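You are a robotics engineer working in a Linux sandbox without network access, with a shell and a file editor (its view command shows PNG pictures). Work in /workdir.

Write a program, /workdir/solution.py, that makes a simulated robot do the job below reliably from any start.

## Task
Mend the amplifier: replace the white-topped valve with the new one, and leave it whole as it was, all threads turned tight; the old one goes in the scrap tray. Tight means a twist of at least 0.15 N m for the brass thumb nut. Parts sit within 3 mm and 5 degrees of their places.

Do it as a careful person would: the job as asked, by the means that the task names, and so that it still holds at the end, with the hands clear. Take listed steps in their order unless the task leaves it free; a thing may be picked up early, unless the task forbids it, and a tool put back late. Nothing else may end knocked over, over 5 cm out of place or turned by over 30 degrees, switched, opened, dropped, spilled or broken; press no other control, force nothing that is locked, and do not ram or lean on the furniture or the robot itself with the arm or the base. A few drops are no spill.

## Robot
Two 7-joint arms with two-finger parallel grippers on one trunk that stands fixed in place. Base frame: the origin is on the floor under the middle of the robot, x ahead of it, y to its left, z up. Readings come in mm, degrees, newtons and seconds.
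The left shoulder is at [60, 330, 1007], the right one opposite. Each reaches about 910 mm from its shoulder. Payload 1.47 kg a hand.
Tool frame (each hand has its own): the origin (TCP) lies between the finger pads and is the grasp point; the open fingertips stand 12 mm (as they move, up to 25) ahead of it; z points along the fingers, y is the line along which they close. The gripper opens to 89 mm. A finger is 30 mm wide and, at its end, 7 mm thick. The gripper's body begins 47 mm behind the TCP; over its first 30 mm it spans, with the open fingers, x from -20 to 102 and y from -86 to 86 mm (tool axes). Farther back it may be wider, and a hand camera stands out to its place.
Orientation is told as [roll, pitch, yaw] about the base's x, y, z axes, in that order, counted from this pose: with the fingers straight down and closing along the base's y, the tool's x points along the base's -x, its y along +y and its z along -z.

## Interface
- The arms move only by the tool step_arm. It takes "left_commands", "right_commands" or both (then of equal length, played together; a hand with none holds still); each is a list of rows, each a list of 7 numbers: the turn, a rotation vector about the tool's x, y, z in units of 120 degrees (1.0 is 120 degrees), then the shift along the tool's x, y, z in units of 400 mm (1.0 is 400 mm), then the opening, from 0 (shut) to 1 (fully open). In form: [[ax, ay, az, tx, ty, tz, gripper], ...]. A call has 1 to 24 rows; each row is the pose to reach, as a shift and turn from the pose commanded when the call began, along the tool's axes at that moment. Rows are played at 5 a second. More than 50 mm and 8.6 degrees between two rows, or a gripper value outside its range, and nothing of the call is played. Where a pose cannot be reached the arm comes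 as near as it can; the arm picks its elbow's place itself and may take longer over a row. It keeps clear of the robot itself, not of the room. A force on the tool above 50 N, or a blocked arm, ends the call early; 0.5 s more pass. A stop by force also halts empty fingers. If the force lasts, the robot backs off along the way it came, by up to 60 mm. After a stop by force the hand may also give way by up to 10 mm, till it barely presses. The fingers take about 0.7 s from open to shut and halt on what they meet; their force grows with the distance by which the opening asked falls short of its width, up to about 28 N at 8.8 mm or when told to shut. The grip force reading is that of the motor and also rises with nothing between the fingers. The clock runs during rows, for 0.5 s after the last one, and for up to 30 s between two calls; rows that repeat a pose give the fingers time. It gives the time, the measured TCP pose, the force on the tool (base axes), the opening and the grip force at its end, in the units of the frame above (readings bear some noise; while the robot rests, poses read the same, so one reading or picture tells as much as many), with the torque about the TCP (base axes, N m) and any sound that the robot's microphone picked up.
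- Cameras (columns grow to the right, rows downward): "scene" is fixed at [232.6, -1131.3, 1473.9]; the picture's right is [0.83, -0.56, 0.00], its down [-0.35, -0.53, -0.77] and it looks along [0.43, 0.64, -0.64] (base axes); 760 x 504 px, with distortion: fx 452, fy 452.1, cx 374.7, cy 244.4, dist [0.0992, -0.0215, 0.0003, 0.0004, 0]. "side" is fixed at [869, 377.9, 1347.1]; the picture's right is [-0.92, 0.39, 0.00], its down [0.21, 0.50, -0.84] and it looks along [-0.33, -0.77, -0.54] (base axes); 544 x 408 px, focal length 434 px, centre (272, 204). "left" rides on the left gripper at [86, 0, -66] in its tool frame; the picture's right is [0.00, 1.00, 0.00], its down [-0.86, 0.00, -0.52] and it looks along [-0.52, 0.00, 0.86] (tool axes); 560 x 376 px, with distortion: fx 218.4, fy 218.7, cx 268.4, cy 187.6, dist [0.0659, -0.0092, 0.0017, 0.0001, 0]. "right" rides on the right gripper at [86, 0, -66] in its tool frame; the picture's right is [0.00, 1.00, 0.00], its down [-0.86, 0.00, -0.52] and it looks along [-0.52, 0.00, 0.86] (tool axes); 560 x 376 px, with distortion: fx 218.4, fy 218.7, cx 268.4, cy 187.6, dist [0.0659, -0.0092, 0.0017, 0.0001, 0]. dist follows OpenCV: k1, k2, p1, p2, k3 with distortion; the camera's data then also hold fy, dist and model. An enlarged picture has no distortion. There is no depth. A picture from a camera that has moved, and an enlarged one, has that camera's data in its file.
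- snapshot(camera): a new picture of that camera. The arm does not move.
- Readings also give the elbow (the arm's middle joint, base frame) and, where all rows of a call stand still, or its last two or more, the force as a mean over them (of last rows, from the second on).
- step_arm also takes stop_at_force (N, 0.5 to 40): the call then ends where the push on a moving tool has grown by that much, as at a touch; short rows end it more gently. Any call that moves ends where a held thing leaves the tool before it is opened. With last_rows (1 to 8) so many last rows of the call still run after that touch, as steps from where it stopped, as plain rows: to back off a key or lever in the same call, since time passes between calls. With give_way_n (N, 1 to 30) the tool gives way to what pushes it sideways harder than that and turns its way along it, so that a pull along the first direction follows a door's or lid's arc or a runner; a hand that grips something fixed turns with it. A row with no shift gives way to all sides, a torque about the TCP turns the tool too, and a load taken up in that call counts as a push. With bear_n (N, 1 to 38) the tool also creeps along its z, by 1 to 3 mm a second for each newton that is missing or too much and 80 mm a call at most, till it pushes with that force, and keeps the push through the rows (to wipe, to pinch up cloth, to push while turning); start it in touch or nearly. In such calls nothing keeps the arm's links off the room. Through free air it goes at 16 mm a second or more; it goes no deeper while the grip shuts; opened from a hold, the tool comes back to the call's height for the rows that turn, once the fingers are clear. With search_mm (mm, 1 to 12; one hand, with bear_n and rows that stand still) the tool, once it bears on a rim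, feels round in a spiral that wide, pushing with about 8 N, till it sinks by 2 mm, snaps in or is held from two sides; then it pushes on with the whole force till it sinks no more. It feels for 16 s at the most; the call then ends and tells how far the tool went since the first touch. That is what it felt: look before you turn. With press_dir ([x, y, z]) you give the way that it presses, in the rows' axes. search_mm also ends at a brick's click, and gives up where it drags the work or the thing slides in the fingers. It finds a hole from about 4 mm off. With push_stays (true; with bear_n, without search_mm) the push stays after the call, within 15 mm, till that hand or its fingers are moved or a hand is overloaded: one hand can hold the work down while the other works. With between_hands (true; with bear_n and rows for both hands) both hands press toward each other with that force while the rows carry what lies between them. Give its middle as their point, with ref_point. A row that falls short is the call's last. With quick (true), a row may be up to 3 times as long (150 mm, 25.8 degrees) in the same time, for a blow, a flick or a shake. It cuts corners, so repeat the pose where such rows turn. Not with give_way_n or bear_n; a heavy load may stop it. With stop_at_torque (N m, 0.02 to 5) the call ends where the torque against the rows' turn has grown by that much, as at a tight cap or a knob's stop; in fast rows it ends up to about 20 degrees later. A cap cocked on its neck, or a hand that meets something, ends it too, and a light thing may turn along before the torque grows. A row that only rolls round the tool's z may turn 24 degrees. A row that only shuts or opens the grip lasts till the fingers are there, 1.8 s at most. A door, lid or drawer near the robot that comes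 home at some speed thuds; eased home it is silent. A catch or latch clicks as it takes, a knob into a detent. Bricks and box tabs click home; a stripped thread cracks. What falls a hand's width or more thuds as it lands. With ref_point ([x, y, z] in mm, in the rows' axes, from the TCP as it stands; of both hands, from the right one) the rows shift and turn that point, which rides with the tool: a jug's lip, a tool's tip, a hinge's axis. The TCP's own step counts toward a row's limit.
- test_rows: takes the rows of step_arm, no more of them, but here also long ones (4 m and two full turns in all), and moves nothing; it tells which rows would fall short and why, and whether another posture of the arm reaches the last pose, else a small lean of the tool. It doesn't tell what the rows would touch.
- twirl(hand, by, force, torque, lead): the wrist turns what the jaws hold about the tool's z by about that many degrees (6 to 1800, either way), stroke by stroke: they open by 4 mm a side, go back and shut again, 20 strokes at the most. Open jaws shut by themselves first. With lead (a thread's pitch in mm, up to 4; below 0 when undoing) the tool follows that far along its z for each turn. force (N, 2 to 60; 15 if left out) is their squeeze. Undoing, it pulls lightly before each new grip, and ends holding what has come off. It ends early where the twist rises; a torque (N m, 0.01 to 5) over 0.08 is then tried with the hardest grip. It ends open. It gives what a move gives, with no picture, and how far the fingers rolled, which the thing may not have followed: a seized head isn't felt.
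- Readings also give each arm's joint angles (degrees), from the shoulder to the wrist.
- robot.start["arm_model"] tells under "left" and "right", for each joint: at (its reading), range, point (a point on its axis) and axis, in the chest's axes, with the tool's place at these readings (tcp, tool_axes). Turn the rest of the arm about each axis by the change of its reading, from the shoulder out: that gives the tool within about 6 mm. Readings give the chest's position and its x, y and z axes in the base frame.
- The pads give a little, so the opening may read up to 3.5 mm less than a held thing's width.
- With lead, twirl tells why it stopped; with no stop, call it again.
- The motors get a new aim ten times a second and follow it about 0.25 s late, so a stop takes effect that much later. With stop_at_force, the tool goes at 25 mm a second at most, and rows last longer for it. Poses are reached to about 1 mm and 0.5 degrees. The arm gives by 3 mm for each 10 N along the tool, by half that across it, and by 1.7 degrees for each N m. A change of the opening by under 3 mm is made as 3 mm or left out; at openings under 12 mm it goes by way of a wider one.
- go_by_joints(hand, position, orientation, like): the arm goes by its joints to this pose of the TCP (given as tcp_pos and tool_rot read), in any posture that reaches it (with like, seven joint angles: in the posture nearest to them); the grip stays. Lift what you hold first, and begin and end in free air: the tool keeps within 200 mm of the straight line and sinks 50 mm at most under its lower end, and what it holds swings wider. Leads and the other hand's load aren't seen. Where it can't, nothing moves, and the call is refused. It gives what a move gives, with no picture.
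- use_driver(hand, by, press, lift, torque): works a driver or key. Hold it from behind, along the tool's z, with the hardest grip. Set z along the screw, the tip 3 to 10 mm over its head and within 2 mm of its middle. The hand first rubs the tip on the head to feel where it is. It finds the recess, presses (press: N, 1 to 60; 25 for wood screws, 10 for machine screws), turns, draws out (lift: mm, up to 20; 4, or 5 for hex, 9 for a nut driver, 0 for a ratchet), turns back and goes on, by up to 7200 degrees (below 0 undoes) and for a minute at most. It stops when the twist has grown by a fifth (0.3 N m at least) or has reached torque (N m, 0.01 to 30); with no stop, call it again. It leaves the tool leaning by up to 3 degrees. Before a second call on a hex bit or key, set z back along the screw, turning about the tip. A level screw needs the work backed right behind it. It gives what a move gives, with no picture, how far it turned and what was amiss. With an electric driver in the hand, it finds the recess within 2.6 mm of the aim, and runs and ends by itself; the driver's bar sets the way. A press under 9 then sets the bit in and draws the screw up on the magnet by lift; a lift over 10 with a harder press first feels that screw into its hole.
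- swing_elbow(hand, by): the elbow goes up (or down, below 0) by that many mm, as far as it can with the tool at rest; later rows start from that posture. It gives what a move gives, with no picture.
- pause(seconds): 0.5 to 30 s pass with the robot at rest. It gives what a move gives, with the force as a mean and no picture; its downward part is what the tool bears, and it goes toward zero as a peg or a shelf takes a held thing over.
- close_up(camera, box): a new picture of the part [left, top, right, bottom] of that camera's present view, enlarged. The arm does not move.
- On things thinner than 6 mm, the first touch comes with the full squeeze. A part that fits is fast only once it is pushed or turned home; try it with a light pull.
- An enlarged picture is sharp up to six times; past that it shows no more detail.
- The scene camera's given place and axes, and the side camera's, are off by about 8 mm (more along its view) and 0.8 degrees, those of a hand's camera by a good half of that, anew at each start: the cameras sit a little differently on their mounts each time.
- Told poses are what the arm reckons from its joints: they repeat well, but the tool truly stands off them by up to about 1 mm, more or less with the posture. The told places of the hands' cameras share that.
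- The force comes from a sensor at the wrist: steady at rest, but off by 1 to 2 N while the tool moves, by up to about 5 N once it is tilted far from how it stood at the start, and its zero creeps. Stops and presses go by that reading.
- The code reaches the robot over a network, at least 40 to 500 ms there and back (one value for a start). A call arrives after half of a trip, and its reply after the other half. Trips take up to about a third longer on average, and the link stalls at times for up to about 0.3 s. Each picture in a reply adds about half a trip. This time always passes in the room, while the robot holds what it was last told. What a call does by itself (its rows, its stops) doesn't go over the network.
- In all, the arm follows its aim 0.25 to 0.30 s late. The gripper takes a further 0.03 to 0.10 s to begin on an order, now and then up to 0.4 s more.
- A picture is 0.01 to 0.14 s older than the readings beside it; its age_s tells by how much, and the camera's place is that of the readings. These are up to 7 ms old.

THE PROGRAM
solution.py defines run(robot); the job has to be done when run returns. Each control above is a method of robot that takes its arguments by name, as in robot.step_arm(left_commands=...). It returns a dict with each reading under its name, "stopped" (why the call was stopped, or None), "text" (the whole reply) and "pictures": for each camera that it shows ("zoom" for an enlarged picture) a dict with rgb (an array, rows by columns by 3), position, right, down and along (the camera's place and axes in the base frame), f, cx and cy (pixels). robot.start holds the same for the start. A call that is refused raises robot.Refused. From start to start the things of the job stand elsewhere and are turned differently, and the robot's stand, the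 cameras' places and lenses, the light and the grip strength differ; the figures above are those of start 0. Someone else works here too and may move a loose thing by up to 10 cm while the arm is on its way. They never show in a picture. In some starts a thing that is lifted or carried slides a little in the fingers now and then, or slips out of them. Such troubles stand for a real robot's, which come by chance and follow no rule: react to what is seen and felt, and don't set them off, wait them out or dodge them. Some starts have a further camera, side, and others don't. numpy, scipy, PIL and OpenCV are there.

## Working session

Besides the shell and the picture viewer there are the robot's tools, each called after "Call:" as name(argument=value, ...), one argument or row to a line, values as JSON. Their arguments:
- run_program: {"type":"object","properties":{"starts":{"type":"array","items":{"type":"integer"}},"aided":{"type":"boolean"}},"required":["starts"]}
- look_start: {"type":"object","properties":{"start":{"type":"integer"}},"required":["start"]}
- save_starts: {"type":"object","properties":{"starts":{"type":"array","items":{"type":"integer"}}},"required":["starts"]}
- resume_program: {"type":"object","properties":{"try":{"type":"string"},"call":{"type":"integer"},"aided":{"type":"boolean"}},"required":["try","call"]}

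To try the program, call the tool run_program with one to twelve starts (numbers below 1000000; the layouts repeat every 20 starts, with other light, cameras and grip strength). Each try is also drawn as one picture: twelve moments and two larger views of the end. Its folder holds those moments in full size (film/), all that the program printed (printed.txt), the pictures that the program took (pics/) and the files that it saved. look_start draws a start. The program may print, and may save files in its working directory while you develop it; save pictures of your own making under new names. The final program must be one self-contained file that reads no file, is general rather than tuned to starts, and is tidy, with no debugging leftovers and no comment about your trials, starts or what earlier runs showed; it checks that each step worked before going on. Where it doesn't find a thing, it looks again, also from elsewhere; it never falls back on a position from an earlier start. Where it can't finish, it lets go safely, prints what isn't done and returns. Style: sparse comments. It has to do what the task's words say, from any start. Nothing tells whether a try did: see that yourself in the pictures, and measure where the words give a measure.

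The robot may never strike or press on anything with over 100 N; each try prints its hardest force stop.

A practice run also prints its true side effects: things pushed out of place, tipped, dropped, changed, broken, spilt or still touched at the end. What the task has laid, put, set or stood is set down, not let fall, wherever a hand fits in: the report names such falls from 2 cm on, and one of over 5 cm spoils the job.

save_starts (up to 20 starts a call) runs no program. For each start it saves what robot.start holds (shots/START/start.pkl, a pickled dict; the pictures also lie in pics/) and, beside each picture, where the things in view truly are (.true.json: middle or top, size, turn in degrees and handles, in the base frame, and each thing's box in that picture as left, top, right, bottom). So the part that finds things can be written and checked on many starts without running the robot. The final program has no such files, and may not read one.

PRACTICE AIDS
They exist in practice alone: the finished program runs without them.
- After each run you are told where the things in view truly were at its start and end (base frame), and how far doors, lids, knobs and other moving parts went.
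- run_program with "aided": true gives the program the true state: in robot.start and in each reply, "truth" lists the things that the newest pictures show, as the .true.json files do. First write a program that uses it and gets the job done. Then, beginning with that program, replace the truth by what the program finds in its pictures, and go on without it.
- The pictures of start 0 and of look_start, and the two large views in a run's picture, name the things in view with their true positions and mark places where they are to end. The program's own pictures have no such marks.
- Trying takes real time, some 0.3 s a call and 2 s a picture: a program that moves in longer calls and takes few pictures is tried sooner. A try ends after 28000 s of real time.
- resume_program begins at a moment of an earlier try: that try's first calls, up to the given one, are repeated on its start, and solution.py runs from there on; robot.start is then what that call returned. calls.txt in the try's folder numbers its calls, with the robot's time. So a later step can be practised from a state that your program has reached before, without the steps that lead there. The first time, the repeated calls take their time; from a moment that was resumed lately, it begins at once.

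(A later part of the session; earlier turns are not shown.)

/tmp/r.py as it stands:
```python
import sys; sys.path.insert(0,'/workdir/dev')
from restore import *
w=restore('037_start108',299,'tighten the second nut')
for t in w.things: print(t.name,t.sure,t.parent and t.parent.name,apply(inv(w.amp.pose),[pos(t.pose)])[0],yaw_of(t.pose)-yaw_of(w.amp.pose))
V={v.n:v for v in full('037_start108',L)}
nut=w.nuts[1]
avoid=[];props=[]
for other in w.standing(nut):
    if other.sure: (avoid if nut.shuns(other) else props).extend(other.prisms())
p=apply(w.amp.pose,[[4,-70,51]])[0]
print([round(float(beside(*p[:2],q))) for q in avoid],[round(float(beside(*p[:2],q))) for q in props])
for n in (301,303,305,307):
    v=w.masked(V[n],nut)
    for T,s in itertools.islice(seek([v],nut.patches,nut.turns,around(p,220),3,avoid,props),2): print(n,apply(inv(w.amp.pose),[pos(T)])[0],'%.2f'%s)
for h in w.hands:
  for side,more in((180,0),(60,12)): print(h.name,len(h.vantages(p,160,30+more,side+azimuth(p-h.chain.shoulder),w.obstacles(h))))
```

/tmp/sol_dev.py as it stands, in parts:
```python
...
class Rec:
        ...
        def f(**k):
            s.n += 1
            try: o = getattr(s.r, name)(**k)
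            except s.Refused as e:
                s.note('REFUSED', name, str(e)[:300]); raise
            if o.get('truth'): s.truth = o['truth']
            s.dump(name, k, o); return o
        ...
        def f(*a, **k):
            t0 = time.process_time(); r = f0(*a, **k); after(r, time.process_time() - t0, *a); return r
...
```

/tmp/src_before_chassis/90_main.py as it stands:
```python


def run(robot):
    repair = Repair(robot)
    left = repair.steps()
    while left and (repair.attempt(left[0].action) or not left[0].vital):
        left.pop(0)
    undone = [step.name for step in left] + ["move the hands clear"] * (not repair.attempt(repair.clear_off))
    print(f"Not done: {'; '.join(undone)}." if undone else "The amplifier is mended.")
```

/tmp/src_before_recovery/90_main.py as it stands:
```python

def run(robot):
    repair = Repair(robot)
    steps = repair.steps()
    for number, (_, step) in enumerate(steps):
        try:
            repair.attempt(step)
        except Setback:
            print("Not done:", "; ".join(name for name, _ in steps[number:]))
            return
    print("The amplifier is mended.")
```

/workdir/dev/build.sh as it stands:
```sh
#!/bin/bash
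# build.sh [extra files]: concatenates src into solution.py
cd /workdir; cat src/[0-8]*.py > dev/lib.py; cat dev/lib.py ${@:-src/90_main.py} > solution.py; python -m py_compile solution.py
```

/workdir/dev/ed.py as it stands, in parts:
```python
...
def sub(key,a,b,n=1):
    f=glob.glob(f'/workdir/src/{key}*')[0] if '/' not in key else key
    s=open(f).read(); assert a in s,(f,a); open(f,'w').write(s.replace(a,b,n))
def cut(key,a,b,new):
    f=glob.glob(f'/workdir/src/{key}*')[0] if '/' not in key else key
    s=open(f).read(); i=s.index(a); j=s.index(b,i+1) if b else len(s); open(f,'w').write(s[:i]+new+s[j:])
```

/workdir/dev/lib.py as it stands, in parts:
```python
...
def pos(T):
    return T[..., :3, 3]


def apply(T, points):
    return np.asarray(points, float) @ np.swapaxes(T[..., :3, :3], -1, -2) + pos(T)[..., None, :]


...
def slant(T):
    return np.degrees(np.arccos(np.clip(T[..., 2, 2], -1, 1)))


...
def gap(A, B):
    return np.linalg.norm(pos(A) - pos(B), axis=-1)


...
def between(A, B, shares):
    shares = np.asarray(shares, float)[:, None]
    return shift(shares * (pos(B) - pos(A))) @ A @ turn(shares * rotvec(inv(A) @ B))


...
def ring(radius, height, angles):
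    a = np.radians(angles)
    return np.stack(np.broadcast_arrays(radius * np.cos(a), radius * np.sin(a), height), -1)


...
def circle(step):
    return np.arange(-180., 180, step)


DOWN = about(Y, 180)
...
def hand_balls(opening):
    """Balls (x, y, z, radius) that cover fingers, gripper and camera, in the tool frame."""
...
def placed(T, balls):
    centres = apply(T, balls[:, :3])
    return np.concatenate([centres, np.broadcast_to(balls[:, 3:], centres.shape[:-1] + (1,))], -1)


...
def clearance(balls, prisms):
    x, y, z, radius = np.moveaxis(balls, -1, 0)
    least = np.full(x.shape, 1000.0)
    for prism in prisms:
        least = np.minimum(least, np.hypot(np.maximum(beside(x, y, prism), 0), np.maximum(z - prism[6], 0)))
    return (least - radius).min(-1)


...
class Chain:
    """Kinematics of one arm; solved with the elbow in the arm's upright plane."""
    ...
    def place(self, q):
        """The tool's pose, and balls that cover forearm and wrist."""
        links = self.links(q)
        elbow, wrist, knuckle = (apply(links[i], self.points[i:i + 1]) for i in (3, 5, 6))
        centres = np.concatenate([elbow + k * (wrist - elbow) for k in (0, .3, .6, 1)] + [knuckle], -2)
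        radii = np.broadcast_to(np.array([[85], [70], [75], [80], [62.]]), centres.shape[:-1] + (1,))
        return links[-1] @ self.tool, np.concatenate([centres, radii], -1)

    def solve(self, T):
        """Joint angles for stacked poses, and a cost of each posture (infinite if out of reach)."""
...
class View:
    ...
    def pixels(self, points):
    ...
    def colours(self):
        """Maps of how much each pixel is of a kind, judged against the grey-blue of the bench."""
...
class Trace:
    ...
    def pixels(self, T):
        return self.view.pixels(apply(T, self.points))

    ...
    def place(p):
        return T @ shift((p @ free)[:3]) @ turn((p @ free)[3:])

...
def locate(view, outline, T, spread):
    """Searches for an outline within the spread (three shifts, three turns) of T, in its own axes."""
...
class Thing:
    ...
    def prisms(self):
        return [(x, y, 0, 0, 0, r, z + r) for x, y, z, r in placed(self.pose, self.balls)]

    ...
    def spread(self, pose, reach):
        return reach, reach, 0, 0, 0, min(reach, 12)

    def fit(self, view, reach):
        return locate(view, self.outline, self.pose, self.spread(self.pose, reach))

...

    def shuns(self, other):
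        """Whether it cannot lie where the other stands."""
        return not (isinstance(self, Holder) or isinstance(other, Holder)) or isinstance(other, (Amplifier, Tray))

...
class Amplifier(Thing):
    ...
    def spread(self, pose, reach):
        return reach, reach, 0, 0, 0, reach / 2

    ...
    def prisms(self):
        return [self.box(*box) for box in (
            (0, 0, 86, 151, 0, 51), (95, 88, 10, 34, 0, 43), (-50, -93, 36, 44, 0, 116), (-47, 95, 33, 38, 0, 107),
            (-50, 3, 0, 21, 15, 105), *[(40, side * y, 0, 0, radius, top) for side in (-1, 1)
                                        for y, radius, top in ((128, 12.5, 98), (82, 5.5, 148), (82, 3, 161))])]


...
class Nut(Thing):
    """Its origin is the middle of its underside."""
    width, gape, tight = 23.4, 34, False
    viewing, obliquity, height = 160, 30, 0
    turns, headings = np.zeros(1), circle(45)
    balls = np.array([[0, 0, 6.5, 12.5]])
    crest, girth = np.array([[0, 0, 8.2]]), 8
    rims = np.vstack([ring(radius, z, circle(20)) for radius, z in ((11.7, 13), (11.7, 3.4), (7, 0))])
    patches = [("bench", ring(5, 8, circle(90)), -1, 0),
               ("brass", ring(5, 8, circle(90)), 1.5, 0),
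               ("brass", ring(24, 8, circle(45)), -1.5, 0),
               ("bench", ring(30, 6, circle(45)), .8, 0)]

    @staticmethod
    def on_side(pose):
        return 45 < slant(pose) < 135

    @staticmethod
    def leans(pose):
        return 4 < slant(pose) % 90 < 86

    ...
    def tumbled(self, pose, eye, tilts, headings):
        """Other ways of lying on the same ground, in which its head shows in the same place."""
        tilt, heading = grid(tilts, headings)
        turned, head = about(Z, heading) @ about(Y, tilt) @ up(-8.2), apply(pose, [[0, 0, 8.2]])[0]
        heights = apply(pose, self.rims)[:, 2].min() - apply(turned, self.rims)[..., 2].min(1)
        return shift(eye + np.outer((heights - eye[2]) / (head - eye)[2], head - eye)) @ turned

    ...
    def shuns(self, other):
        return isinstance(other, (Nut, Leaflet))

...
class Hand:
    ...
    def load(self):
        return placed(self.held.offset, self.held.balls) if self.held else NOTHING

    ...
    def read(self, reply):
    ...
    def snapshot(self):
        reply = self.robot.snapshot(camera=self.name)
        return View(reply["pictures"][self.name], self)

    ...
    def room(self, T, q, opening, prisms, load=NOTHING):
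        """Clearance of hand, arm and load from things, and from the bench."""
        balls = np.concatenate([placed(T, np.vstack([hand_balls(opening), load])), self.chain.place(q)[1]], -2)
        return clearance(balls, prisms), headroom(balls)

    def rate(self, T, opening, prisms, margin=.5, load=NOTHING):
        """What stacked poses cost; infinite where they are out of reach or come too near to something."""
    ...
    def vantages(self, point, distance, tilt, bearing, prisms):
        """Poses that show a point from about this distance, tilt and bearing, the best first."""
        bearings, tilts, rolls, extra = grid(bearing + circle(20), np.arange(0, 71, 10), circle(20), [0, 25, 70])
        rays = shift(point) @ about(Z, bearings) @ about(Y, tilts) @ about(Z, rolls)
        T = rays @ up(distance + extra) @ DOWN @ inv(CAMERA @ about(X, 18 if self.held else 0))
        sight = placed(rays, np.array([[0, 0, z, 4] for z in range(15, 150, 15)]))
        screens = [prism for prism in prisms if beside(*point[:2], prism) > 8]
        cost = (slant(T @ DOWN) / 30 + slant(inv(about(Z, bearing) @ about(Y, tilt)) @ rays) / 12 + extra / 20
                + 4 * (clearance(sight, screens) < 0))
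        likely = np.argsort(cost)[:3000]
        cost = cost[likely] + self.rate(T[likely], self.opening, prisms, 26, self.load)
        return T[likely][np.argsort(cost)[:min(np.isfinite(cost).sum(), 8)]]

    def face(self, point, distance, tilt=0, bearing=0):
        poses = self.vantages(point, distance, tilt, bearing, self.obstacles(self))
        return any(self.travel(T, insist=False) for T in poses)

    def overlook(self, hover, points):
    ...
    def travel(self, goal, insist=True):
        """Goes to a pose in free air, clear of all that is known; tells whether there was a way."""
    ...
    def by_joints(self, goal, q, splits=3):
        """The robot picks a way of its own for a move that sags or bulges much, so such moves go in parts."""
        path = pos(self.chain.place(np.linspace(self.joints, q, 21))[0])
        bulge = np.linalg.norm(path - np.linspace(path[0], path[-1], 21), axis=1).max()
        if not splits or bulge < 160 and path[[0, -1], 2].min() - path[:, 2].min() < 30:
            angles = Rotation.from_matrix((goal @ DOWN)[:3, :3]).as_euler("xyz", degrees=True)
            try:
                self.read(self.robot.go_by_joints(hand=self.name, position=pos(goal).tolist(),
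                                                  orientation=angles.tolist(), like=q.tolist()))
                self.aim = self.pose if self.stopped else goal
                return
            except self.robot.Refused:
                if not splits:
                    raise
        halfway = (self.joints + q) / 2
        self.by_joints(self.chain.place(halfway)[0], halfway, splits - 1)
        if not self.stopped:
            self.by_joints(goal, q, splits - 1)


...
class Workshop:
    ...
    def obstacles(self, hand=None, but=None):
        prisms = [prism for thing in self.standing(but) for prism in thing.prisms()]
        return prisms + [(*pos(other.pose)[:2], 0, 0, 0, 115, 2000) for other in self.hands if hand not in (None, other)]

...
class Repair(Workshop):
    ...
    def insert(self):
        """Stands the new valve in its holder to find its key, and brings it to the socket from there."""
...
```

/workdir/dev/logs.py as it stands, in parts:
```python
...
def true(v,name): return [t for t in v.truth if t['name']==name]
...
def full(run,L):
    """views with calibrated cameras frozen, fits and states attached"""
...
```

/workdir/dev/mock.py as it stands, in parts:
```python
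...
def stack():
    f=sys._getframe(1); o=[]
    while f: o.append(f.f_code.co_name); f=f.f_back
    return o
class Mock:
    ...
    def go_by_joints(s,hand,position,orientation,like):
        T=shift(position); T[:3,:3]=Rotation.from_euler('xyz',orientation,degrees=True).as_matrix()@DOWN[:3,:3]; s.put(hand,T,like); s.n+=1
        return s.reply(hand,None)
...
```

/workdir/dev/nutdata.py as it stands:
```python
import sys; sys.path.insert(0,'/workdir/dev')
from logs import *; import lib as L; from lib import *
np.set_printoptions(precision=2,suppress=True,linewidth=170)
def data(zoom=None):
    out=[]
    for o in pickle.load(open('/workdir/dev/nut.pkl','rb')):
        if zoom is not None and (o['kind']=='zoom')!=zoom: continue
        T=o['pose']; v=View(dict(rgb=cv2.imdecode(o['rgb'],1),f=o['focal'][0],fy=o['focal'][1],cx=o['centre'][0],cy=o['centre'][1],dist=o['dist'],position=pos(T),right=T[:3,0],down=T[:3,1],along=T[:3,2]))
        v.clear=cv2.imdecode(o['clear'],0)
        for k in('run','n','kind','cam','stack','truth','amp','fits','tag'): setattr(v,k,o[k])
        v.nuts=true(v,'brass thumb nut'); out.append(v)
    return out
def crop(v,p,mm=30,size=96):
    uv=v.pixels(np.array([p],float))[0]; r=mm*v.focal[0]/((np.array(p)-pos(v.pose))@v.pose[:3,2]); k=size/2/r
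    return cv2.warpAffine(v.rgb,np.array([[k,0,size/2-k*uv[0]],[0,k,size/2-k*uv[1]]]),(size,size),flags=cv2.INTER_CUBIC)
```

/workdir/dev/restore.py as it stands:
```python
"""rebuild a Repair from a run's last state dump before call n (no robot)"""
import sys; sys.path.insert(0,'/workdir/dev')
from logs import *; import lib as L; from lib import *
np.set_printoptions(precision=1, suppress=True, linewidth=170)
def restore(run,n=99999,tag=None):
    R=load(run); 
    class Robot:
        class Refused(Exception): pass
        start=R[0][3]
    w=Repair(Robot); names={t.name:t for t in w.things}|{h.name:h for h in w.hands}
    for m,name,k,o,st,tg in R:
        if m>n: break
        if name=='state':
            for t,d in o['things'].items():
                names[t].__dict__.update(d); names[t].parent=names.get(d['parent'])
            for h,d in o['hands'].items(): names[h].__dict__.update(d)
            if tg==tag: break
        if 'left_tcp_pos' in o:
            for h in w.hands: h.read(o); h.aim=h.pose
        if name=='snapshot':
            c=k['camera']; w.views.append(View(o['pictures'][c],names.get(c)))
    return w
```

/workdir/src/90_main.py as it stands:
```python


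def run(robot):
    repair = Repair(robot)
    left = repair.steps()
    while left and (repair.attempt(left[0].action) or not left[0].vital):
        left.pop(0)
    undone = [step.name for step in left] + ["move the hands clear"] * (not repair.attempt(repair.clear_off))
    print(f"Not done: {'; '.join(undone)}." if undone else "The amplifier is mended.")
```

```bash
cd /workdir && cat > /tmp/k.py <<'E'
import sys; sys.path.insert(0,'/workdir/dev')
from restore import *
for n,name,k,o,st,tag in load('037_start115',False):
    if 291<=n<=298 and 'right_tcp_pos' in o:
        print(n,name,o['clock'],o['right_joint angles'],k.get('like') and np.round(k['like']),[(t['centre'],t['tilt']) for t in o.get('truth',[]) if t['name']=='retaining bar'],[l for l in o['text'].split('\n') if not l.startswith(('left','right','chest','clock','truth'))][:3])
        if n==297: q0=np.array(o['right_joint angles'])
        if n==298: q1=np.array(o['right_joint angles'])
w=restore('037_start115',297,'tighten the nuts'); h=w.hands[1]
path=np.linspace(q0,q1,13); T=h.chain.place(path)[0]
print(np.c_[pos(T),h.room(T,path,34,w.obstacles(h))[0]])
print([ (t.name,t.sure) for t in w.things])
E
python -W ignore /tmp/k.py | cut -c1-330
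```

```text
291 go_by_joints 671.5 [-21.7, 27.8, 13.0, 107.2, -13.1, 9.6, -57.1] [-22.  28.  13. 107. -13.  10. -57.] [([658.0, -209.0, 884.0], 0)] []
292 go_by_joints 673.6 [-15.2, 13.6, 0.8, 141.4, -46.2, -49.2, -1.3] [-14.  14.   0. 141. -46. -49.  -2.] [([658.0, -209.0, 884.0], 0)] []
293 step_arm 675.1 [-12.3, 34.2, 0.5, 139.6, -35.2, -63.0, -16.7] None [([658.0, -209.0, 884.0], 0)] []
295 step_arm 693.6 [-16.3, 33.0, 0.2, 133.2, -42.2, -48.1, -6.2] None [([658.0, -209.0, 884.0], 0)] []
297 step_arm 707.7 [-17.9, 19.7, -1.8, 148.7, -45.0, -50.7, -6.8] None [([658.0, -209.0, 884.0], 0)] []
298 go_by_joints 711.8 [12.0, 27.7, -1.0, 71.2, 0.7, 81.1, 69.4] [11. 28.  0. 71.  0. 81. 70.] [([675.0, -195.0, 877.0], 29)] []
[[ 566.6 -332.4  882.    92.3]
 [ 603.1 -349.1  872.1   68.5]
 [ 636.  -364.1  868.8   47.9]
 [ 664.6 -375.6  871.2   41.8]
 [ 688.  -382.2  878.1   32.8]
 [ 705.8 -382.8  888.6   28.9]
 [ 717.7 -376.5  901.5   37. ]
 [ 723.5 -363.2  916.4   45. ]
 [ 723.2 -342.8  933.    37.7]
 [ 716.5 -315.9  951.2   34.2]
 [ 703.4 -283.7  971.3   44.7]
 [ 683.6 -247.7  993.8   72. ]
 [ 657.  -209.8 1018.9  104.2]]
[('amplifier', True), ('leaflet', True), ('scrap tray', True), ('valve holder', True), ('socket', True), ('bar', True), ('first nut', True), ('second nut', True), ('old valve', True), ('sound valve', True), ('new valve', True)]
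```

```bash
cd /workdir && ls runs/037_start115 runs/037_start115/film; sed -n '296,300p' runs/037_start115/calls.txt | cut -c1-250; python - <<'E'
import sys; sys.path.insert(0,'/workdir/dev')
from logs import *
for n,name,k,o,st,tag in load('037_start115',False):
    if n==298 and name=='go_by_joints': print([l[:200] for l in o['text'].split('\n') if not l.startswith('truth')][:30], o['stopped'])
E
```

```text
runs/037_start115:
calls.txt
film
film.png
log.pkl
pics
printed.txt
solution.py
trace.txt

runs/037_start115/film:
00_0s.png
01_54s.png
02_84s.png
03_140s.png
04_188s.png
05_271s.png
06_340s.png
07_484s.png
08_601s.png
09_830s.png
10_929s.png
11_1048s.png
296 711.8 s go_by_joints
297 713.3 s step_arm
298 714.8 s step_arm
299 715.0 s close_up
300 717.0 s step_arm
['clock: 711.8', 'left_tcp_pos: [316.1, 466.1, 1156.6]', 'left_tool_rot: [0.0, 0.1, -152.1]', 'left_contact_force: [0.3, 0.4, 0.3]', 'left_wrist_torque: [-0.06, 0.05, 0.01]', 'left_opening: 88.8', 'left_grip_force: 0.1', 'left_joint angles: [-29.0, -33.0, 0.6, 115.5, 0.4, 97.5, -0.5]', 'left_elbow: [-41.0, 274.2, 1281.1]', 'right_tcp_pos: [657.1, -210.1, 1019.5]', 'right_tool_rot: [-0.1, -0.2, 121.6]', 'right_contact_force: [0.3, -0.3, 0.2]', 'right_wrist_torque: [0.05, 0.04, 0.01]', 'right_opening: 33.9', 'right_grip_force: 0.0', 'right_joint angles: [12.0, 27.7, -1.0, 71.2, 0.7, 81.1, 69.4]', 'right_elbow: [238.9, -293.0, 1241.9]', 'chest position: [-0.2, -0.1, 1007.0]', 'chest axes: [[1.0, 0.0, 0.0001], [0.0, 1.0, 0.0], [-0.0001, 0.0, 1.0]]'] None
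```

```bash
cd /workdir && cat >> /tmp/k.py <<'E'
path=np.linspace(q0,q1,25); T,arm=h.chain.place(path)
B=np.concatenate([placed(T,hand_balls(34)),arm],-2); bar=placed(w.bar.pose,w.bar.balls)
D=np.linalg.norm(B[:,:,None,:3]-bar[:,:3],axis=-1)-B[:,:,None,3]-bar[:,3]
hb=np.r_[hand_balls(34),np.zeros((5,4))]
for i in range(0,25,2): j,k=np.unravel_index(D[i].argmin(),D[i].shape); print(i,round(D[i].min()),j,hb[j],bar[k,:3])
E
python -W ignore /tmp/k.py | tail -13
```

```text
0 90 10 [ 13.5 -20.5  21.1   3.5] [ 671.3 -253.6  884. ]
2 68 10 [ 13.5 -20.5  21.1   3.5] [ 682.9 -272.6  884. ]
4 51 10 [ 13.5 -20.5  21.1   3.5] [ 694.6 -291.5  884. ]
6 47 22 [  6.  -31.  -20.4  11. ] [ 694.6 -291.5  884. ]
8 35 25 [  4.  -40.  -34.4  13. ] [ 694.6 -291.5  884. ]
10 32 23 [ -4.  -40.  -34.4  13. ] [ 694.6 -291.5  884. ]
12 37 23 [ -4.  -40.  -34.4  13. ] [ 694.6 -291.5  884. ]
14 45 14 [-11.  -23.    1.6   6. ] [ 694.6 -291.5  884. ]
16 38 8 [-13.5 -20.5  21.1   3.5] [ 713.3 -280.   884. ]
18 34 8 [-13.5 -20.5  21.1   3.5] [ 713.3 -280.   884. ]
20 49 30 [-13.5  20.5  21.1   3.5] [ 694.6 -291.5  884. ]
22 73 30 [-13.5  20.5  21.1   3.5] [ 671.3 -253.6  884. ]
24 100 31 [ 0.  20.5 21.1  3.5] [ 648.  -215.7  884. ]
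```

```bash
cd /workdir && cat > /tmp/o.py <<'E'

def run(robot):
    np.set_printoptions(precision=1, suppress=True, linewidth=170)
    robot.start.setdefault('arm_model', MODEL)
    h = Hand(robot, 'right', None)
    q0, q1 = h.joints.copy(), np.array([11., 28., 0., 71., 0., 81., 70.])
    def bar(o): return [(t['centre'], t['tilt'], t['yaw']) for t in o.get('truth', []) if t['name'] == 'retaining bar']
    print('start', q0, pos(h.pose), bar(robot.start))
    for q in np.linspace(q0, q1, PARTS + 1)[1:]:
        goal = h.chain.place(q)[0]
        angles = Rotation.from_matrix((goal @ DOWN)[:3, :3]).as_euler("xyz", degrees=True)
        o = robot.go_by_joints(hand='right', position=pos(goal).tolist(), orientation=angles.tolist(), like=q.tolist())
        h.read(o); print(o['clock'], q, h.joints - q, pos(h.pose), o['stopped'], bar(o))
    print(bar(robot.snapshot(camera='scene')))
PARTS = 8
E
python - <<'E'
import sys; sys.path.insert(0,'/workdir/dev')
from logs import *
open('/tmp/o.py','a').write('MODEL = %r\n'%load('037_start115',False)[0][3]['arm_model'])
E
dev/build.sh /tmp/o.py
```

```text
(no output)
```

Call:
resume_program(
  try="037_start115",
  call=295,
  aided=true,
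)

```text
start 115: the program ran to its end; ended at 729 s after 9 calls; force stops 0; side effects: none; picture: runs/038_start115/film.png
truly, at the start (base frame, mm): valve power amplifier middle [693.0, -189.0, 821.0], turned -58.0 degrees; retaining bar middle [659.0, -210.0, 884.0], turned -58.0 degrees; valve middle [640.0, -179.0, 840.0], turned -58.0 degrees; valve middle [644.0, -405.0, 755.0], turned -93.0 degrees; brass thumb nut middle [616.0, -140.0, 897.0], turned -58.0 degrees; brass thumb nut middle [702.0, -280.0, 897.0], turned -58.0 degrees; white-topped valve middle [677.0, -240.0, 840.0], turned -58.0 degrees; poweramp scrap top [654.0, 204.0, 744.0], turned -118.0 degrees
truly, at the end (base frame, mm): valve power amplifier middle [693.0, -189.0, 821.0], turned -58.0 degrees; retaining bar middle [659.0, -210.0, 884.0], turned -58.0 degrees; valve middle [640.0, -179.0, 840.0], turned -58.0 degrees; valve middle [677.0, -241.0, 840.0], turned -60.0 degrees; brass thumb nut middle [529.0, -263.0, 746.0], turned 165.0 degrees; brass thumb nut middle [723.0, -264.0, 796.0], turned -113.0 degrees; white-topped valve middle [660.0, 209.0, 759.0], turned -83.0 degrees; poweramp scrap top [654.0, 204.0, 744.0], turned -118.0 degrees; power amplifier level knob middle [652.0, -298.0, 771.0], turned to 100.0 degrees (shut 0.0, open 270.0); power amplifier presence knob middle [675.0, -337.0, 771.0], turned to 100.0 degrees (shut 0.0, open 270.0); amplifier leaflet middle [968.0, -253.0, 873.0], turned -87.0 degrees; valve holder middle [626.0, -526.0, 752.0], turned -75.0 degrees
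truly, parts that move: power amplifier level knob turns from 0 (shut) to 270 (open) degrees: 100 at the start, 100 to 100 on the way, 100 at the end; power amplifier presence knob turns from 0 (shut) to 270 (open) degrees: 100 at the start, 100 to 100 on the way, 100 at the end
start [-17.5  19.7  -2.1 148.6 -45.  -50.6  -6.6] [ 567.3 -331.9  881.6] [([659.0, -210.0, 884.0], 0, -58.0)]
719.4 [-13.9  20.7  -1.8 138.9 -39.4 -34.2   3. ] [-1.3  0.2  1.4  0.3  1.1 -0.3 -1.4] [ 620.6 -355.9  869.8] None [([659.0, -210.0, 884.0], 0, -58.0)]
720.8 [-10.4  21.8  -1.6 129.2 -33.8 -17.7  12.5] [-1.8 -0.2  2.6  0.5  3.8  0.3 -3.6] [ 665.5 -375.2  871.4] None [([659.0, -210.0, 884.0], 0, -58.0)]
722.0 [ -6.8  22.8  -1.3 119.5 -28.1  -1.3  22.1] [-0.3  0.1  0.4 -0.1  0.1  0.1 -0. ] [ 698.2 -382.   881.9] None [([659.0, -210.0, 884.0], 0, -58.0)]
723.2 [ -3.2  23.9  -1.1 109.8 -22.5  15.2  31.7] [ 0.5  0.  -0.6 -0.2  1.2  0.3 -1.1] [ 718.7 -376.3  901.2] None [([659.0, -210.0, 884.0], 0, -58.0)]
724.6 [  0.3  24.9  -0.8 100.1 -16.9  31.6  41.3] [ 0.9  0.  -1.1  0.1  1.3 -0.2 -1. ] [ 725.1 -354.2  923. ] None [([659.0, -210.0, 884.0], 0, -58.0)]
725.8 [  3.9  25.9  -0.5  90.4 -11.2  48.1  50.8] [ 0.7 -0.1 -1.   0.3  0.8 -0.4 -0.7] [ 717.5 -316.9  950. ] None [([659.0, -210.0, 884.0], 0, -58.0)]
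727.0 [ 7.4 27.  -0.3 80.7 -5.6 64.5 60.4] [ 0.5 -0.3 -0.5  0.4  0.1 -0.2 -0. ] [ 695.3 -268.5  981.6] None [([659.0, -210.0, 884.0], 0, -58.0)]
728.2 [11. 28.  0. 71.  0. 81. 70.] [-0.4 -0.1  0.5  0.1 -0.2 -0.1  0. ] [ 659.4 -213.8 1017.8] None [([659.0, -210.0, 884.0], 0, -58.0)]
[([659.0, -210.0, 884.0], 0, -58.0)]
```

```bash
cd /workdir && sed -i 's/^PARTS = 8/PARTS = 1/' /tmp/o.py && dev/build.sh /tmp/o.py
```

```text
(no output)
```

Call:
resume_program(
  try="037_start115",
  call=295,
  aided=true,
)

```text
start 115: the program ran to its end; ended at 722 s after 2 calls; force stops 0; side effects: none; picture: runs/039_start115/film.png
truly, at the start (base frame, mm): valve power amplifier middle [693.0, -189.0, 821.0], turned -58.0 degrees; retaining bar middle [659.0, -210.0, 884.0], turned -58.0 degrees; valve middle [640.0, -179.0, 840.0], turned -58.0 degrees; valve middle [644.0, -405.0, 755.0], turned -93.0 degrees; brass thumb nut middle [616.0, -140.0, 897.0], turned -58.0 degrees; brass thumb nut middle [702.0, -280.0, 897.0], turned -58.0 degrees; white-topped valve middle [677.0, -240.0, 840.0], turned -58.0 degrees; poweramp scrap top [654.0, 204.0, 744.0], turned -118.0 degrees
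truly, at the end (base frame, mm): valve power amplifier middle [696.0, -189.0, 821.0], turned -57.0 degrees; retaining bar middle [679.0, -196.0, 877.0], turned -40.0 degrees; valve middle [644.0, -179.0, 840.0], turned -57.0 degrees; valve middle [681.0, -241.0, 840.0], turned -58.0 degrees; brass thumb nut middle [529.0, -263.0, 746.0], turned 165.0 degrees; brass thumb nut middle [730.0, -262.0, 796.0], turned -111.0 degrees; white-topped valve middle [660.0, 209.0, 759.0], turned -83.0 degrees; poweramp scrap top [654.0, 204.0, 744.0], turned -118.0 degrees; power amplifier level knob middle [658.0, -299.0, 771.0], turned to 100.0 degrees (shut 0.0, open 270.0); power amplifier presence knob middle [682.0, -337.0, 771.0], turned to 100.0 degrees (shut 0.0, open 270.0); amplifier leaflet middle [968.0, -253.0, 873.0], turned -87.0 degrees; valve holder middle [626.0, -526.0, 752.0], turned -75.0 degrees
truly, parts that move: power amplifier level knob turns from 0 (shut) to 270 (open) degrees: 100 at the start, 100 to 100 on the way, 100 at the end; power amplifier presence knob turns from 0 (shut) to 270 (open) degrees: 100 at the start, 100 to 100 on the way, 100 at the end
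start [-17.5  19.7  -2.1 148.6 -45.  -50.6  -6.6] [ 567.3 -331.9  881.6] [([659.0, -210.0, 884.0], 0, -58.0)]
721.9 [11. 28.  0. 71.  0. 81. 70.] [ 0.8  0.1 -1.2 -0.3  0.7  0.1 -0.4] [ 659.5 -213.  1017.7] None [([679.0, -196.0, 877.0], 29, -40.0)]
[([679.0, -196.0, 877.0], 29, -40.0)]
```

```bash
cd /workdir && ls runs/039_start115/film runs/038_start115/film; tail -3 runs/039_start115/calls.txt
```

```text
runs/038_start115/film:
00_0s.png
01_41s.png
02_71s.png
03_117s.png
04_147s.png
05_189s.png
06_241s.png
07_303s.png
08_378s.png
09_511s.png
10_643s.png
11_729s.png

runs/039_start115/film:
00_704s.png
01_704s.png
02_704s.png
03_722s.png
04_722s.png
05_722s.png
06_722s.png
07_722s.png
08_722s.png
09_722s.png
10_722s.png
11_722s.png
295 718.2 s step_arm
296 721.9 s go_by_joints
297 722.1 s snapshot
```

```bash
cd /workdir && cat > /tmp/k.py <<'E'
import sys; sys.path.insert(0,'/workdir/dev')
from restore import *
w=restore('037_start115',297,'tighten the nuts'); h=w.hands[1]
q0=np.array([-17.5,19.7,-2.1,148.6,-45.,-50.6,-6.6]); q1=np.array([11.,28,0,71,0,81,70]); s=np.linspace(0,1,41)
bar=placed(w.bar.pose,w.bar.balls); hb=np.r_[hand_balls(34),np.zeros((5,4))]
def rep(name,T,path):
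    B=np.concatenate([placed(T,hand_balls(34)),h.chain.place(path)[1]],-2)
    D=np.linalg.norm(B[:,:,None,:3]-bar[:,:3],axis=-1)-B[:,:,None,3]-bar[:,3]
    i,j,k=np.unravel_index(D.argmin(),D.shape); f=np.flatnonzero(D.min((1,2))<0)
    print(name,'bar %.0f at %.2f'%(D.min(),s[i]),hb[j],bar[k,:3],'amp %.0f'%clearance(B,w.amp.prisms()).min(), 'vel',len(f) and B[f[0]+1,j,:3]-B[f[0],j,:3])
lin=q0+np.outer(s,q1-q0); A,B_=h.chain.place(q0)[0],h.chain.place(q1)[0]
print('camera',apply(A,[[86,0,-66]]),'wrist',h.chain.place(q0)[1][-2:])
rep('joint',h.chain.place(lin)[0],lin)
T=between(A,B_,s); rep('cartesian',T,h.chain.solve(T)[0])
qm=h.chain.solve(T[20:21])[0][0]; print('mid',qm); p=np.r_[np.linspace(q0,qm,21),np.linspace(qm,q1,21)[1:]]; rep('via',h.chain.place(p)[0],p)
for j in range(7):
    for lag in(-.08,.08):
        p=lin.copy(); p[:,j]=q0[j]+(q1-q0)[j]*np.clip(s-lag,0,1); rep('J%d lag %.2f'%(j+1,lag),h.chain.place(p)[0],p)
p=q0+np.clip(np.outer(s*132,np.ones(7)),0,abs(q1-q0))*np.sign(q1-q0); rep('equal speed',h.chain.place(p)[0],p)
E
python -W ignore /tmp/k.py; cat > /tmp/d.py <<'E'
import sys; sys.path.insert(0,'/workdir/dev')
from logs import *; import lib as L; import os
rows=[]
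for d in sorted(glob.glob('runs/03[037]*')):
    R=load(os.path.basename(d),False); prev=None
    ch={h:L.Chain(R[0][3]['arm_model'][h],np.array(R[0][3]['chest position'])) for h in('left','right')}
    for n,name,k,o,st,tag in R:
        if 'clock' not in o: continue
        if name=='go_by_joints' and prev[0]=='go_by_joints' and st.count('by_joints')>1 and prev[2].count('by_joints')>1:
            h=k['hand']; a,b=np.array(prev[1][h+'_joint angles']),np.array(o[h+'_joint angles'])
            p=L.pos(ch[h].place(np.linspace(a,b,21))[0])
            rows.append((os.path.basename(d)[9:],n,o['clock']-prev[1]['clock'],abs(b-a).max(),abs(b-a).argmax()+1,np.linalg.norm(np.diff(p,axis=0),axis=1).sum(),np.linalg.norm(p-np.linspace(p[0],p[-1],21),axis=1).max()))
        prev=name,o,st
for r in sorted(rows,key=lambda r:r[3])[::max(len(rows)//45,1)]: print('%s %d t %.1f dq %.0f J%d len %.0f bulge %.0f'%r)
E
python -W ignore /tmp/d.py
```

```text
camera [[ 545.6 -313.1  986.4]] wrist [[ 336.4 -428.6  945.5   80. ]
 [ 446.4 -375.   959.3   62. ]]
joint bar 31 at 0.40 [ -4.  -40.  -34.4  13. ] [ 694.6 -291.5  884. ] amp 35 vel 0
cartesian bar 46 at 0.48 [  0.  -20.5  21.1   3.5] [ 659.7 -234.6  884. ] amp 70 vel 0
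mid [  6.    1.7   0.  130.8 -21.3  17.2  39.4]
via bar 29 at 0.33 [ 13.5 -20.5  21.1   3.5] [ 682.9 -272.6  884. ] amp 48 vel 0
J1 lag -0.08 bar 11 at 0.40 [ -4.  -40.  -34.4  13. ] [ 694.6 -291.5  884. ] amp 19 vel 0
J1 lag 0.08 bar 47 at 0.78 [-13.5 -20.5  21.1   3.5] [ 713.3 -280.   884. ] amp 45 vel 0
J2 lag -0.08 bar 27 at 0.75 [-13.5 -20.5  21.1   3.5] [ 713.3 -280.   884. ] amp 29 vel 0
J2 lag 0.08 bar 34 at 0.40 [ -4.  -40.  -34.4  13. ] [ 694.6 -291.5  884. ] amp 41 vel 0
J3 lag -0.08 bar 29 at 0.40 [ -4.  -40.  -34.4  13. ] [ 694.6 -291.5  884. ] amp 34 vel 0
J3 lag 0.08 bar 32 at 0.40 [ -4.  -40.  -34.4  13. ] [ 694.6 -291.5  884. ] amp 35 vel 0
J4 lag -0.08 bar 43 at 0.12 [ 13.5 -20.5  21.1   3.5] [ 694.6 -291.5  884. ] amp 57 vel 0
J4 lag 0.08 bar -8 at 0.75 [-12.5 -21.5  11.6   4.5] [ 694.6 -291.5  884. ] amp 2 vel [-1.3  8.   6.1]
J5 lag -0.08 bar 30 at 0.73 [-13.5 -20.5  21.1   3.5] [ 713.3 -280.   884. ] amp 32 vel 0
J5 lag 0.08 bar 27 at 0.40 [ -4.  -40.  -34.4  13. ] [ 694.6 -291.5  884. ] amp 33 vel 0
J6 lag -0.08 bar 14 at 0.75 [-13.5 -20.5  21.1   3.5] [ 694.6 -291.5  884. ] amp 23 vel 0
J6 lag 0.08 bar 29 at 0.20 [ 13.5 -20.5  21.1   3.5] [ 694.6 -291.5  884. ] amp 42 vel 0
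J7 lag -0.08 bar 31 at 0.40 [ -4.  -40.  -34.4  13. ] [ 694.6 -291.5  884. ] amp 36 vel 0
J7 lag 0.08 bar 30 at 0.43 [ -4.  -40.  -34.4  13. ] [ 694.6 -291.5  884. ] amp 32 vel 0
equal speed bar -20 at 0.15 [ -4.  -40.  -34.4  13. ] [ 636.4 -196.7  884. ] amp 19 vel [18.8 21.6 14. ]
111 48 t 1.5 dq 22 J6 len 75 bulge 4
104 48 t 2.3 dq 24 J6 len 70 bulge 4
104 49 t 1.8 dq 27 J7 len 88 bulge 7
107 69 t 2.4 dq 28 J6 len 90 bulge 8
110 315 t 1.8 dq 33 J7 len 130 bulge 5
107 49 t 2.8 dq 39 J7 len 458 bulge 51
112 289 t 1.5 dq 40 J2 len 470 bulge 52
61 55 t 1.6 dq 40 J6 len 56 bulge 18
112 17 t 1.7 dq 41 J1 len 488 bulge 58
112 47 t 2.4 dq 42 J7 len 130 bulge 14
114 425 t 2.0 dq 45 J6 len 34 bulge 14
107 46 t 2.2 dq 48 J2 len 449 bulge 69
110 189 t 2.0 dq 50 J6 len 85 bulge 23
70 53 t 3.0 dq 52 J7 len 115 bulge 18
100 245 t 2.1 dq 53 J6 len 146 bulge 35
104 276 t 2.3 dq 54 J6 len 371 bulge 44
112 199 t 1.9 dq 56 J7 len 207 bulge 8
105 246 t 2.8 dq 58 J6 len 335 bulge 45
112 314 t 2.1 dq 58 J6 len 372 bulge 47
113 58 t 2.6 dq 59 J6 len 201 bulge 30
115 292 t 2.1 dq 59 J6 len 202 bulge 36
107 245 t 2.4 dq 60 J6 len 126 bulge 36
100 41 t 2.3 dq 60 J7 len 68 bulge 9
113 216 t 2.1 dq 61 J7 len 141 bulge 5
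112 14 t 2.0 dq 62 J7 len 333 bulge 48
108 259 t 2.2 dq 63 J6 len 343 bulge 51
108 261 t 3.2 dq 64 J6 len 345 bulge 51
107 304 t 2.5 dq 64 J6 len 153 bulge 33
112 282 t 2.2 dq 65 J7 len 242 bulge 65
112 172 t 2.1 dq 65 J6 len 218 bulge 48
106 51 t 2.1 dq 66 J6 len 106 bulge 32
115 420 t 2.2 dq 67 J7 len 88 bulge 25
70 184 t 3.5 dq 67 J7 len 339 bulge 28
108 56 t 2.2 dq 70 J7 len 187 bulge 29
101 226 t 2.4 dq 70 J1 len 247 bulge 8
109 30 t 2.4 dq 71 J7 len 337 bulge 31
108 263 t 3.7 dq 72 J6 len 373 bulge 48
108 264 t 2.2 dq 72 J6 len 172 bulge 46
101 28 t 2.5 dq 74 J6 len 259 bulge 70
112 248 t 2.3 dq 74 J6 len 321 bulge 50
112 58 t 2.3 dq 75 J6 len 356 bulge 44
106 373 t 2.4 dq 76 J7 len 61 bulge 3
115 198 t 2.6 dq 76 J7 len 304 bulge 26
106 474 t 2.4 dq 77 J7 len 14 bulge 3
106 39 t 2.4 dq 77 J6 len 341 bulge 62
103 45 t 2.6 dq 78 J6 len 368 bulge 47
61 56 t 2.4 dq 82 J6 len 306 bulge 46
106 276 t 2.5 dq 84 J6 len 318 bulge 56
106 785 t 2.6 dq 88 J7 len 140 bulge 4
109 23 t 3.1 dq 105 J7 len 486 bulge 56
69 165 t 3.9 dq 117 J7 len 273 bulge 26
114 26 t 3.7 dq 133 J7 len 460 bulge 52
```

```bash
cd /workdir && sed -i 's/np.linspace(q0, q1, PARTS + 1)\[1:\]/q0 + np.outer(PARTS, q1 - q0)/; s/^PARTS = 1/PARTS = [.125, .875, 1]/' /tmp/o.py && dev/build.sh /tmp/o.py
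```

```text
(no output)
```

Call:
resume_program(
  try="037_start115",
  call=295,
  aided=true,
)

```text
start 115: the program ran to its end; ended at 724 s after 4 calls; force stops 0; side effects: none; picture: runs/040_start115/film.png
truly, at the start (base frame, mm): valve power amplifier middle [693.0, -189.0, 821.0], turned -58.0 degrees; retaining bar middle [659.0, -210.0, 884.0], turned -58.0 degrees; valve middle [640.0, -179.0, 840.0], turned -58.0 degrees; valve middle [644.0, -405.0, 755.0], turned -93.0 degrees; brass thumb nut middle [616.0, -140.0, 897.0], turned -58.0 degrees; brass thumb nut middle [702.0, -280.0, 897.0], turned -58.0 degrees; white-topped valve middle [677.0, -240.0, 840.0], turned -58.0 degrees; poweramp scrap top [654.0, 204.0, 744.0], turned -118.0 degrees
truly, at the end (base frame, mm): valve power amplifier middle [693.0, -189.0, 821.0], turned -58.0 degrees; retaining bar middle [659.0, -210.0, 884.0], turned -58.0 degrees; valve middle [640.0, -179.0, 840.0], turned -58.0 degrees; valve middle [677.0, -241.0, 840.0], turned -60.0 degrees; brass thumb nut middle [529.0, -263.0, 746.0], turned 165.0 degrees; brass thumb nut middle [723.0, -264.0, 796.0], turned -113.0 degrees; white-topped valve middle [660.0, 209.0, 759.0], turned -83.0 degrees; poweramp scrap top [654.0, 204.0, 744.0], turned -118.0 degrees; power amplifier level knob middle [652.0, -298.0, 771.0], turned to 100.0 degrees (shut 0.0, open 270.0); power amplifier presence knob middle [675.0, -337.0, 771.0], turned to 100.0 degrees (shut 0.0, open 270.0); amplifier leaflet middle [968.0, -253.0, 873.0], turned -87.0 degrees; valve holder middle [626.0, -526.0, 752.0], turned -75.0 degrees
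truly, parts that move: power amplifier level knob turns from 0 (shut) to 270 (open) degrees: 100 at the start, 100 to 100 on the way, 100 at the end; power amplifier presence knob turns from 0 (shut) to 270 (open) degrees: 100 at the start, 100 to 100 on the way, 100 at the end
start [-17.5  19.7  -2.1 148.6 -45.  -50.6  -6.6] [ 567.3 -331.9  881.6] [([659.0, -210.0, 884.0], 0, -58.0)]
719.4 [-13.9  20.7  -1.8 138.9 -39.4 -34.2   3. ] [-1.3  0.2  1.4  0.3  1.1 -0.3 -1.4] [ 620.6 -355.9  869.8] None [([659.0, -210.0, 884.0], 0, -58.0)]
722.2 [ 7.4 27.  -0.3 80.7 -5.6 64.5 60.4] [-1.2 -0.1  1.6  0.1 -0.6 -0.1  0.2] [ 695.8 -268.7  980.8] None [([659.0, -210.0, 884.0], 0, -58.0)]
723.5 [11. 28.  0. 71.  0. 81. 70.] [-1.6 -0.3  2.5  0.4 -1.3 -0.3  0.8] [ 658.6 -213.3 1017.4] None [([659.0, -210.0, 884.0], 0, -58.0)]
[([659.0, -210.0, 884.0], 0, -58.0)]
```

```bash
cd /workdir
cat dev/ed.py | head -20; cat > /tmp/e.py <<'E'
import sys; sys.path.insert(0,'/workdir/dev')
from ed import *
sub('50','bulge < 160 and path[[0, -1], 2].min() - path[:, 2].min() < 30','bulge < 85 and path[[0, -1], 2].min() - path[:, 2].min() < 20')
sub('50','circle(20), [0, 25, 70])','circle(20), [0, 25, 70, 120])')
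sub('50','''        likely = np.argsort(cost)[:3000]
        cost = cost[likely] + self.rate(T[likely], self.opening, prisms, 26, self.load)
        return T[likely][np.argsort(cost)[:min(np.isfinite(cost).sum(), 8)]]

    def face(self, point, distance, tilt=0, bearing=0):
        poses = self.vantages(point, distance, tilt, bearing, self.obstacles(self))
        return any(self.travel(T, insist=False) for T in poses)
''','''        for batch in np.array_split(np.argsort(cost), 3):
            total = cost[batch] + self.rate(T[batch], self.opening, prisms, 26, self.load)
            yield from T[batch][np.argsort(total)[:min(np.isfinite(total).sum(), 6)]]

    def face(self, point, distance, tilt=0, bearing=0):
        poses = self.vantages(point, distance, tilt, bearing, self.obstacles(self))
        return any(self.travel(T, insist=False) for T in poses)
''')
E
python /tmp/e.py; dev/build.sh; sed -i 's/len(h.vantages(\(.*\)))$/[(round(gap(T@CAMERA,shift(p))),round(slant(T@CAMERA@DOWN))) for T in h.vantages(\1)][:4])/' /tmp/r.py; tail -2 /tmp/r.py; python -W ignore /tmp/r.py | tail -4
```

```text
import glob
def sub(key,a,b,n=1):
    f=glob.glob(f'/workdir/src/{key}*')[0] if '/' not in key else key
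    s=open(f).read(); assert a in s,(f,a); open(f,'w').write(s.replace(a,b,n))
def cut(key,a,b,new):
    f=glob.glob(f'/workdir/src/{key}*')[0] if '/' not in key else key
    s=open(f).read(); i=s.index(a); j=s.index(b,i+1) if b else len(s); open(f,'w').write(s[:i]+new+s[j:])
for h in w.hands:
  for side,more in((180,0),(60,12)): print(h.name,[(round(gap(T@CAMERA,shift(p))),round(slant(T@CAMERA@DOWN))) for T in h.vantages(p,160,30+more,side+azimuth(p-h.chain.shoulder),w.obstacles(h)))][:4])  File "/tmp/r.py", line 16
    for side,more in((180,0),(60,12)): print(h.name,[(round(gap(T@CAMERA,shift(p))),round(slant(T@CAMERA@DOWN))) for T in h.vantages(p,160,30+more,side+azimuth(p-h.chain.shoulder),w.obstacles(h)))][:4])
                                                                                                                                                                                                   ^
SyntaxError: closing parenthesis ')' does not match opening parenthesis '['
```

```bash
cd /workdir && cat > /tmp/e.py <<'E'
import sys; sys.path.insert(0,'/workdir/dev')
from ed import *
cut('40','''    def fit(self, view, reach):
        """Far from its place it may lie in any way''','    def shuns(self, other):\n        return isinstance(other, (Nut','''    def brass(self, view, pose):
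        """How much brass shows within a pose's outline and in a band round it, in parts of a nut's face."""
        hull = cv2.convexHull(view.pixels(apply(pose, self.rims)).astype(np.int32))
        pixel = gap(view.pose, pose) / view.focal[0]
        away = pixel * cv2.distanceTransform(cv2.fillConvexPoly(np.ones_like(view.clear), hull, 0), cv2.DIST_L2, 3)
        return [view.colours["brass"][part].sum() * (pixel / 22) ** 2 for part in (away == 0, abs(away - 3.3) < 1.8)]

    def fit(self, view, reach):
        """Far from its place it may lie in any way. It is a lone spot of brass, though a level face may glare."""
        def merit(fit):
            return fit[1] + self.brass(view, fit[0])[0] - .15 * self.leans(fit[0])

        fits = [super().fit(view, reach)]
        for tilts, step in (([0, 180], 360), ([90], 36), ([30, 60, 120, 150], 72)) if reach > 10 else ():
            if max(fits, key=merit)[1] < .78:
                poses = self.tumbled(fits[0][0], pos(view.pose), tilts, circle(step))
                fits += [locate(view, self.outline, pose, self.spread(pose, 9)) for pose in poses]
        pose, support = max(fits, key=merit)
        inside, outside = self.brass(view, pose)
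        if 4 < slant(pose) < 176:
            return pose, support * (inside > .2 and outside < .04)
        return pose, support * (inside > .2 or support > .7)

''')
sub('40','''               ("brass", ring(5, 8, circle(90)), 1.5, 0),
''','''               ("dark", ring(5, 8, circle(90)), -.4, 0),
               ("brass", ring(5, 8, circle(90)), 1.5, 0),
''')
E
python /tmp/e.py; dev/build.sh
sed -i '$d' /tmp/r.py; echo "  for side,more in((180,0),(60,12)): print(h.name,[(round(gap(T@CAMERA,shift(p))),round(slant(T@CAMERA@DOWN))) for T in h.vantages(p,160,30+more,side+azimuth(p-h.chain.shoulder),w.obstacles(h))][:4])" >> /tmp/r.py; python -W ignore /tmp/r.py | tail -4
python -W ignore dev/t_nseek.py | cut -c1-130
cat > /tmp/s.py <<'E'
import sys; sys.path.insert(0,'/workdir/dev')
from nutdata import *; import os
nut=Nut('n'); n=0; S=[]
for d in sorted(glob.glob('runs/0[23]*')):
  run=os.path.basename(d)
  if not os.path.exists(d+'/log.pkl') or run<'022': continue
  for v in full(run,L):
    f=[f for f in v.fits if 'nut' in f['thing']]
    if not f or not v.truth: continue
    f=f[-1]; c=apply(f['pose'],[[0,0,6.5]])[0]; t=min(true(v,'brass thumb nut'),key=lambda t:np.linalg.norm(c-t['centre']),default=None)
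    e=np.linalg.norm(c-t['centre']) if t else 999
    if f['sup']<.6: continue
    i,o=nut.brass(v,f['pose']); ok=(i>.2 and o<.04) if 4<slant(f['pose'])<176 else (i>.2 or f['sup']>.7); n+=1
    if e<12: S.append((f['sup'],i))
    if ok!=(e<12): print(run,v.n,'e %.0f'%e,'tilt %.0f/%s'%(slant(f['pose']),t and t['tilt']),'sup %.2f in %.2f out %.3f'%(f['sup'],i,o),v.stack[2:4])
S=np.array(S); print(n,np.percentile(S[:,0],[0,1,5,20,50]),'glare',np.sort(S[S[:,1]<.2,0]))
E
python -W ignore /tmp/s.py
```

```text
left [(280, 50), (280, 50), (280, 50), (280, 50)]
left [(280, 50), (280, 50), (230, 70), (280, 60)]
right [(280, 30), (280, 30), (280, 20), (280, 20)]
right [(280, 30), (280, 30), (280, 20), (280, 30)]
34 78 l [35. 66. 59.] 30 seen False rank None None | top 0.40 [ 46. -70. 150.] 2nd 0.24
37 125 r [131.  53.  11.] 90 seen True rank 1 0.61 | top 0.74 [ 53. -74. 150.] 2nd 0.61
101 193 r [-131. -224.    6.] 0 seen False rank 4 0.23 | top 0.31 [-92.  10.   0.] 2nd 0.25
108 260 l [ 145. -124.    6.] 0 seen True rank 0 0.34 | top 0.34 [ 152. -130.    0.] 2nd 0.26
108 303 r [ 151. -202.    6.] 0 seen True rank 0 0.39 | top 0.39 [ 150. -195.    0.] 2nd 0.37
110 154 r [ 25. -87.  59.] 32 seen True rank 1 0.29 | top 0.39 [  42. -119.   98.] 2nd 0.29
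110 175 r [ 25. -87.  59.] 32 seen False rank 2 0.30 | top 0.34 [  59. -101.   51.] 2nd 0.34
110 194 r [ 25. -87.  59.] 32 seen True rank 0 0.34 | top 0.34 [ 22. -91. 150.] 2nd 0.26
110 255 r [ 25. -87.  59.] 32 seen True rank None None | top 0.45 [ -22. -341.    0.] 2nd 0.28
110 271 r [ 25. -87.  59.] 32 seen True rank 0 0.40 | top 0.40 [ 19. -91.  51.] 2nd 0.30
110 280 r [ 25. -87.  59.] 32 seen True rank 0 0.31 | top 0.31 [ 17. -84.  51.] 2nd 0.30
115 157 r [  -2. -109.   62.] 90 seen True rank 0 0.43 | top 0.43 [  -3. -107.   51.] 2nd 0.28
115 290 r [49. 99. 56.] 180 seen True rank 2 0.29 | top 0.31 [12. 88. 51.] 2nd 0.30
115 312 r [   2. -108.   61.] 90 seen False rank None None | top 0.50 [57. 91. 51.] 2nd 0.30
115 326 r [   2. -108.   61.] 90 seen True rank None None | top 0.28 [-52.  20. 105.] 2nd 0.26
115 341 r [   2. -108.   61.] 90 seen False rank 2 0.29 | top 0.46 [ 45. 112.  51.] 2nd 0.41
115 356 r [46. 99. 56.] 180 seen True rank 0 0.38 | top 0.38 [ 45. 108.  51.] 2nd 0.31
115 368 s [   2. -108.   61.] 90 seen False rank None None | top 0.96 [57. 91. 51.] 2nd 0.31
115 368 s [46. 99. 56.] 180 seen True rank None None | top 0.92 [58. 89. 51.] 2nd 0.28
115 379 s [   2. -108.   61.] 90 seen True rank None None | top 0.33 [21. 89. 51.] 2nd 0.27
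115 379 s [46. 99. 56.] 180 seen True rank None None | top 0.68 [32. 91. 51.] 2nd 0.58
115 415 r [   2. -108.   61.] 90 seen False rank 1 0.32 | top 0.35 [ 49. 113.  51.] 2nd 0.32
40 55
022_start35 164 e 8 tilt 90/58 sup 0.65 in 0.58 out 0.154 ['recognise', 'search']
037_start114 434 e 3 tilt 90/90 sup 0.65 in 0.40 out 0.041 ['take', 'pick']
311 [0.64 0.65 0.73 0.83 0.91] glare [0.78 0.8 ]
```

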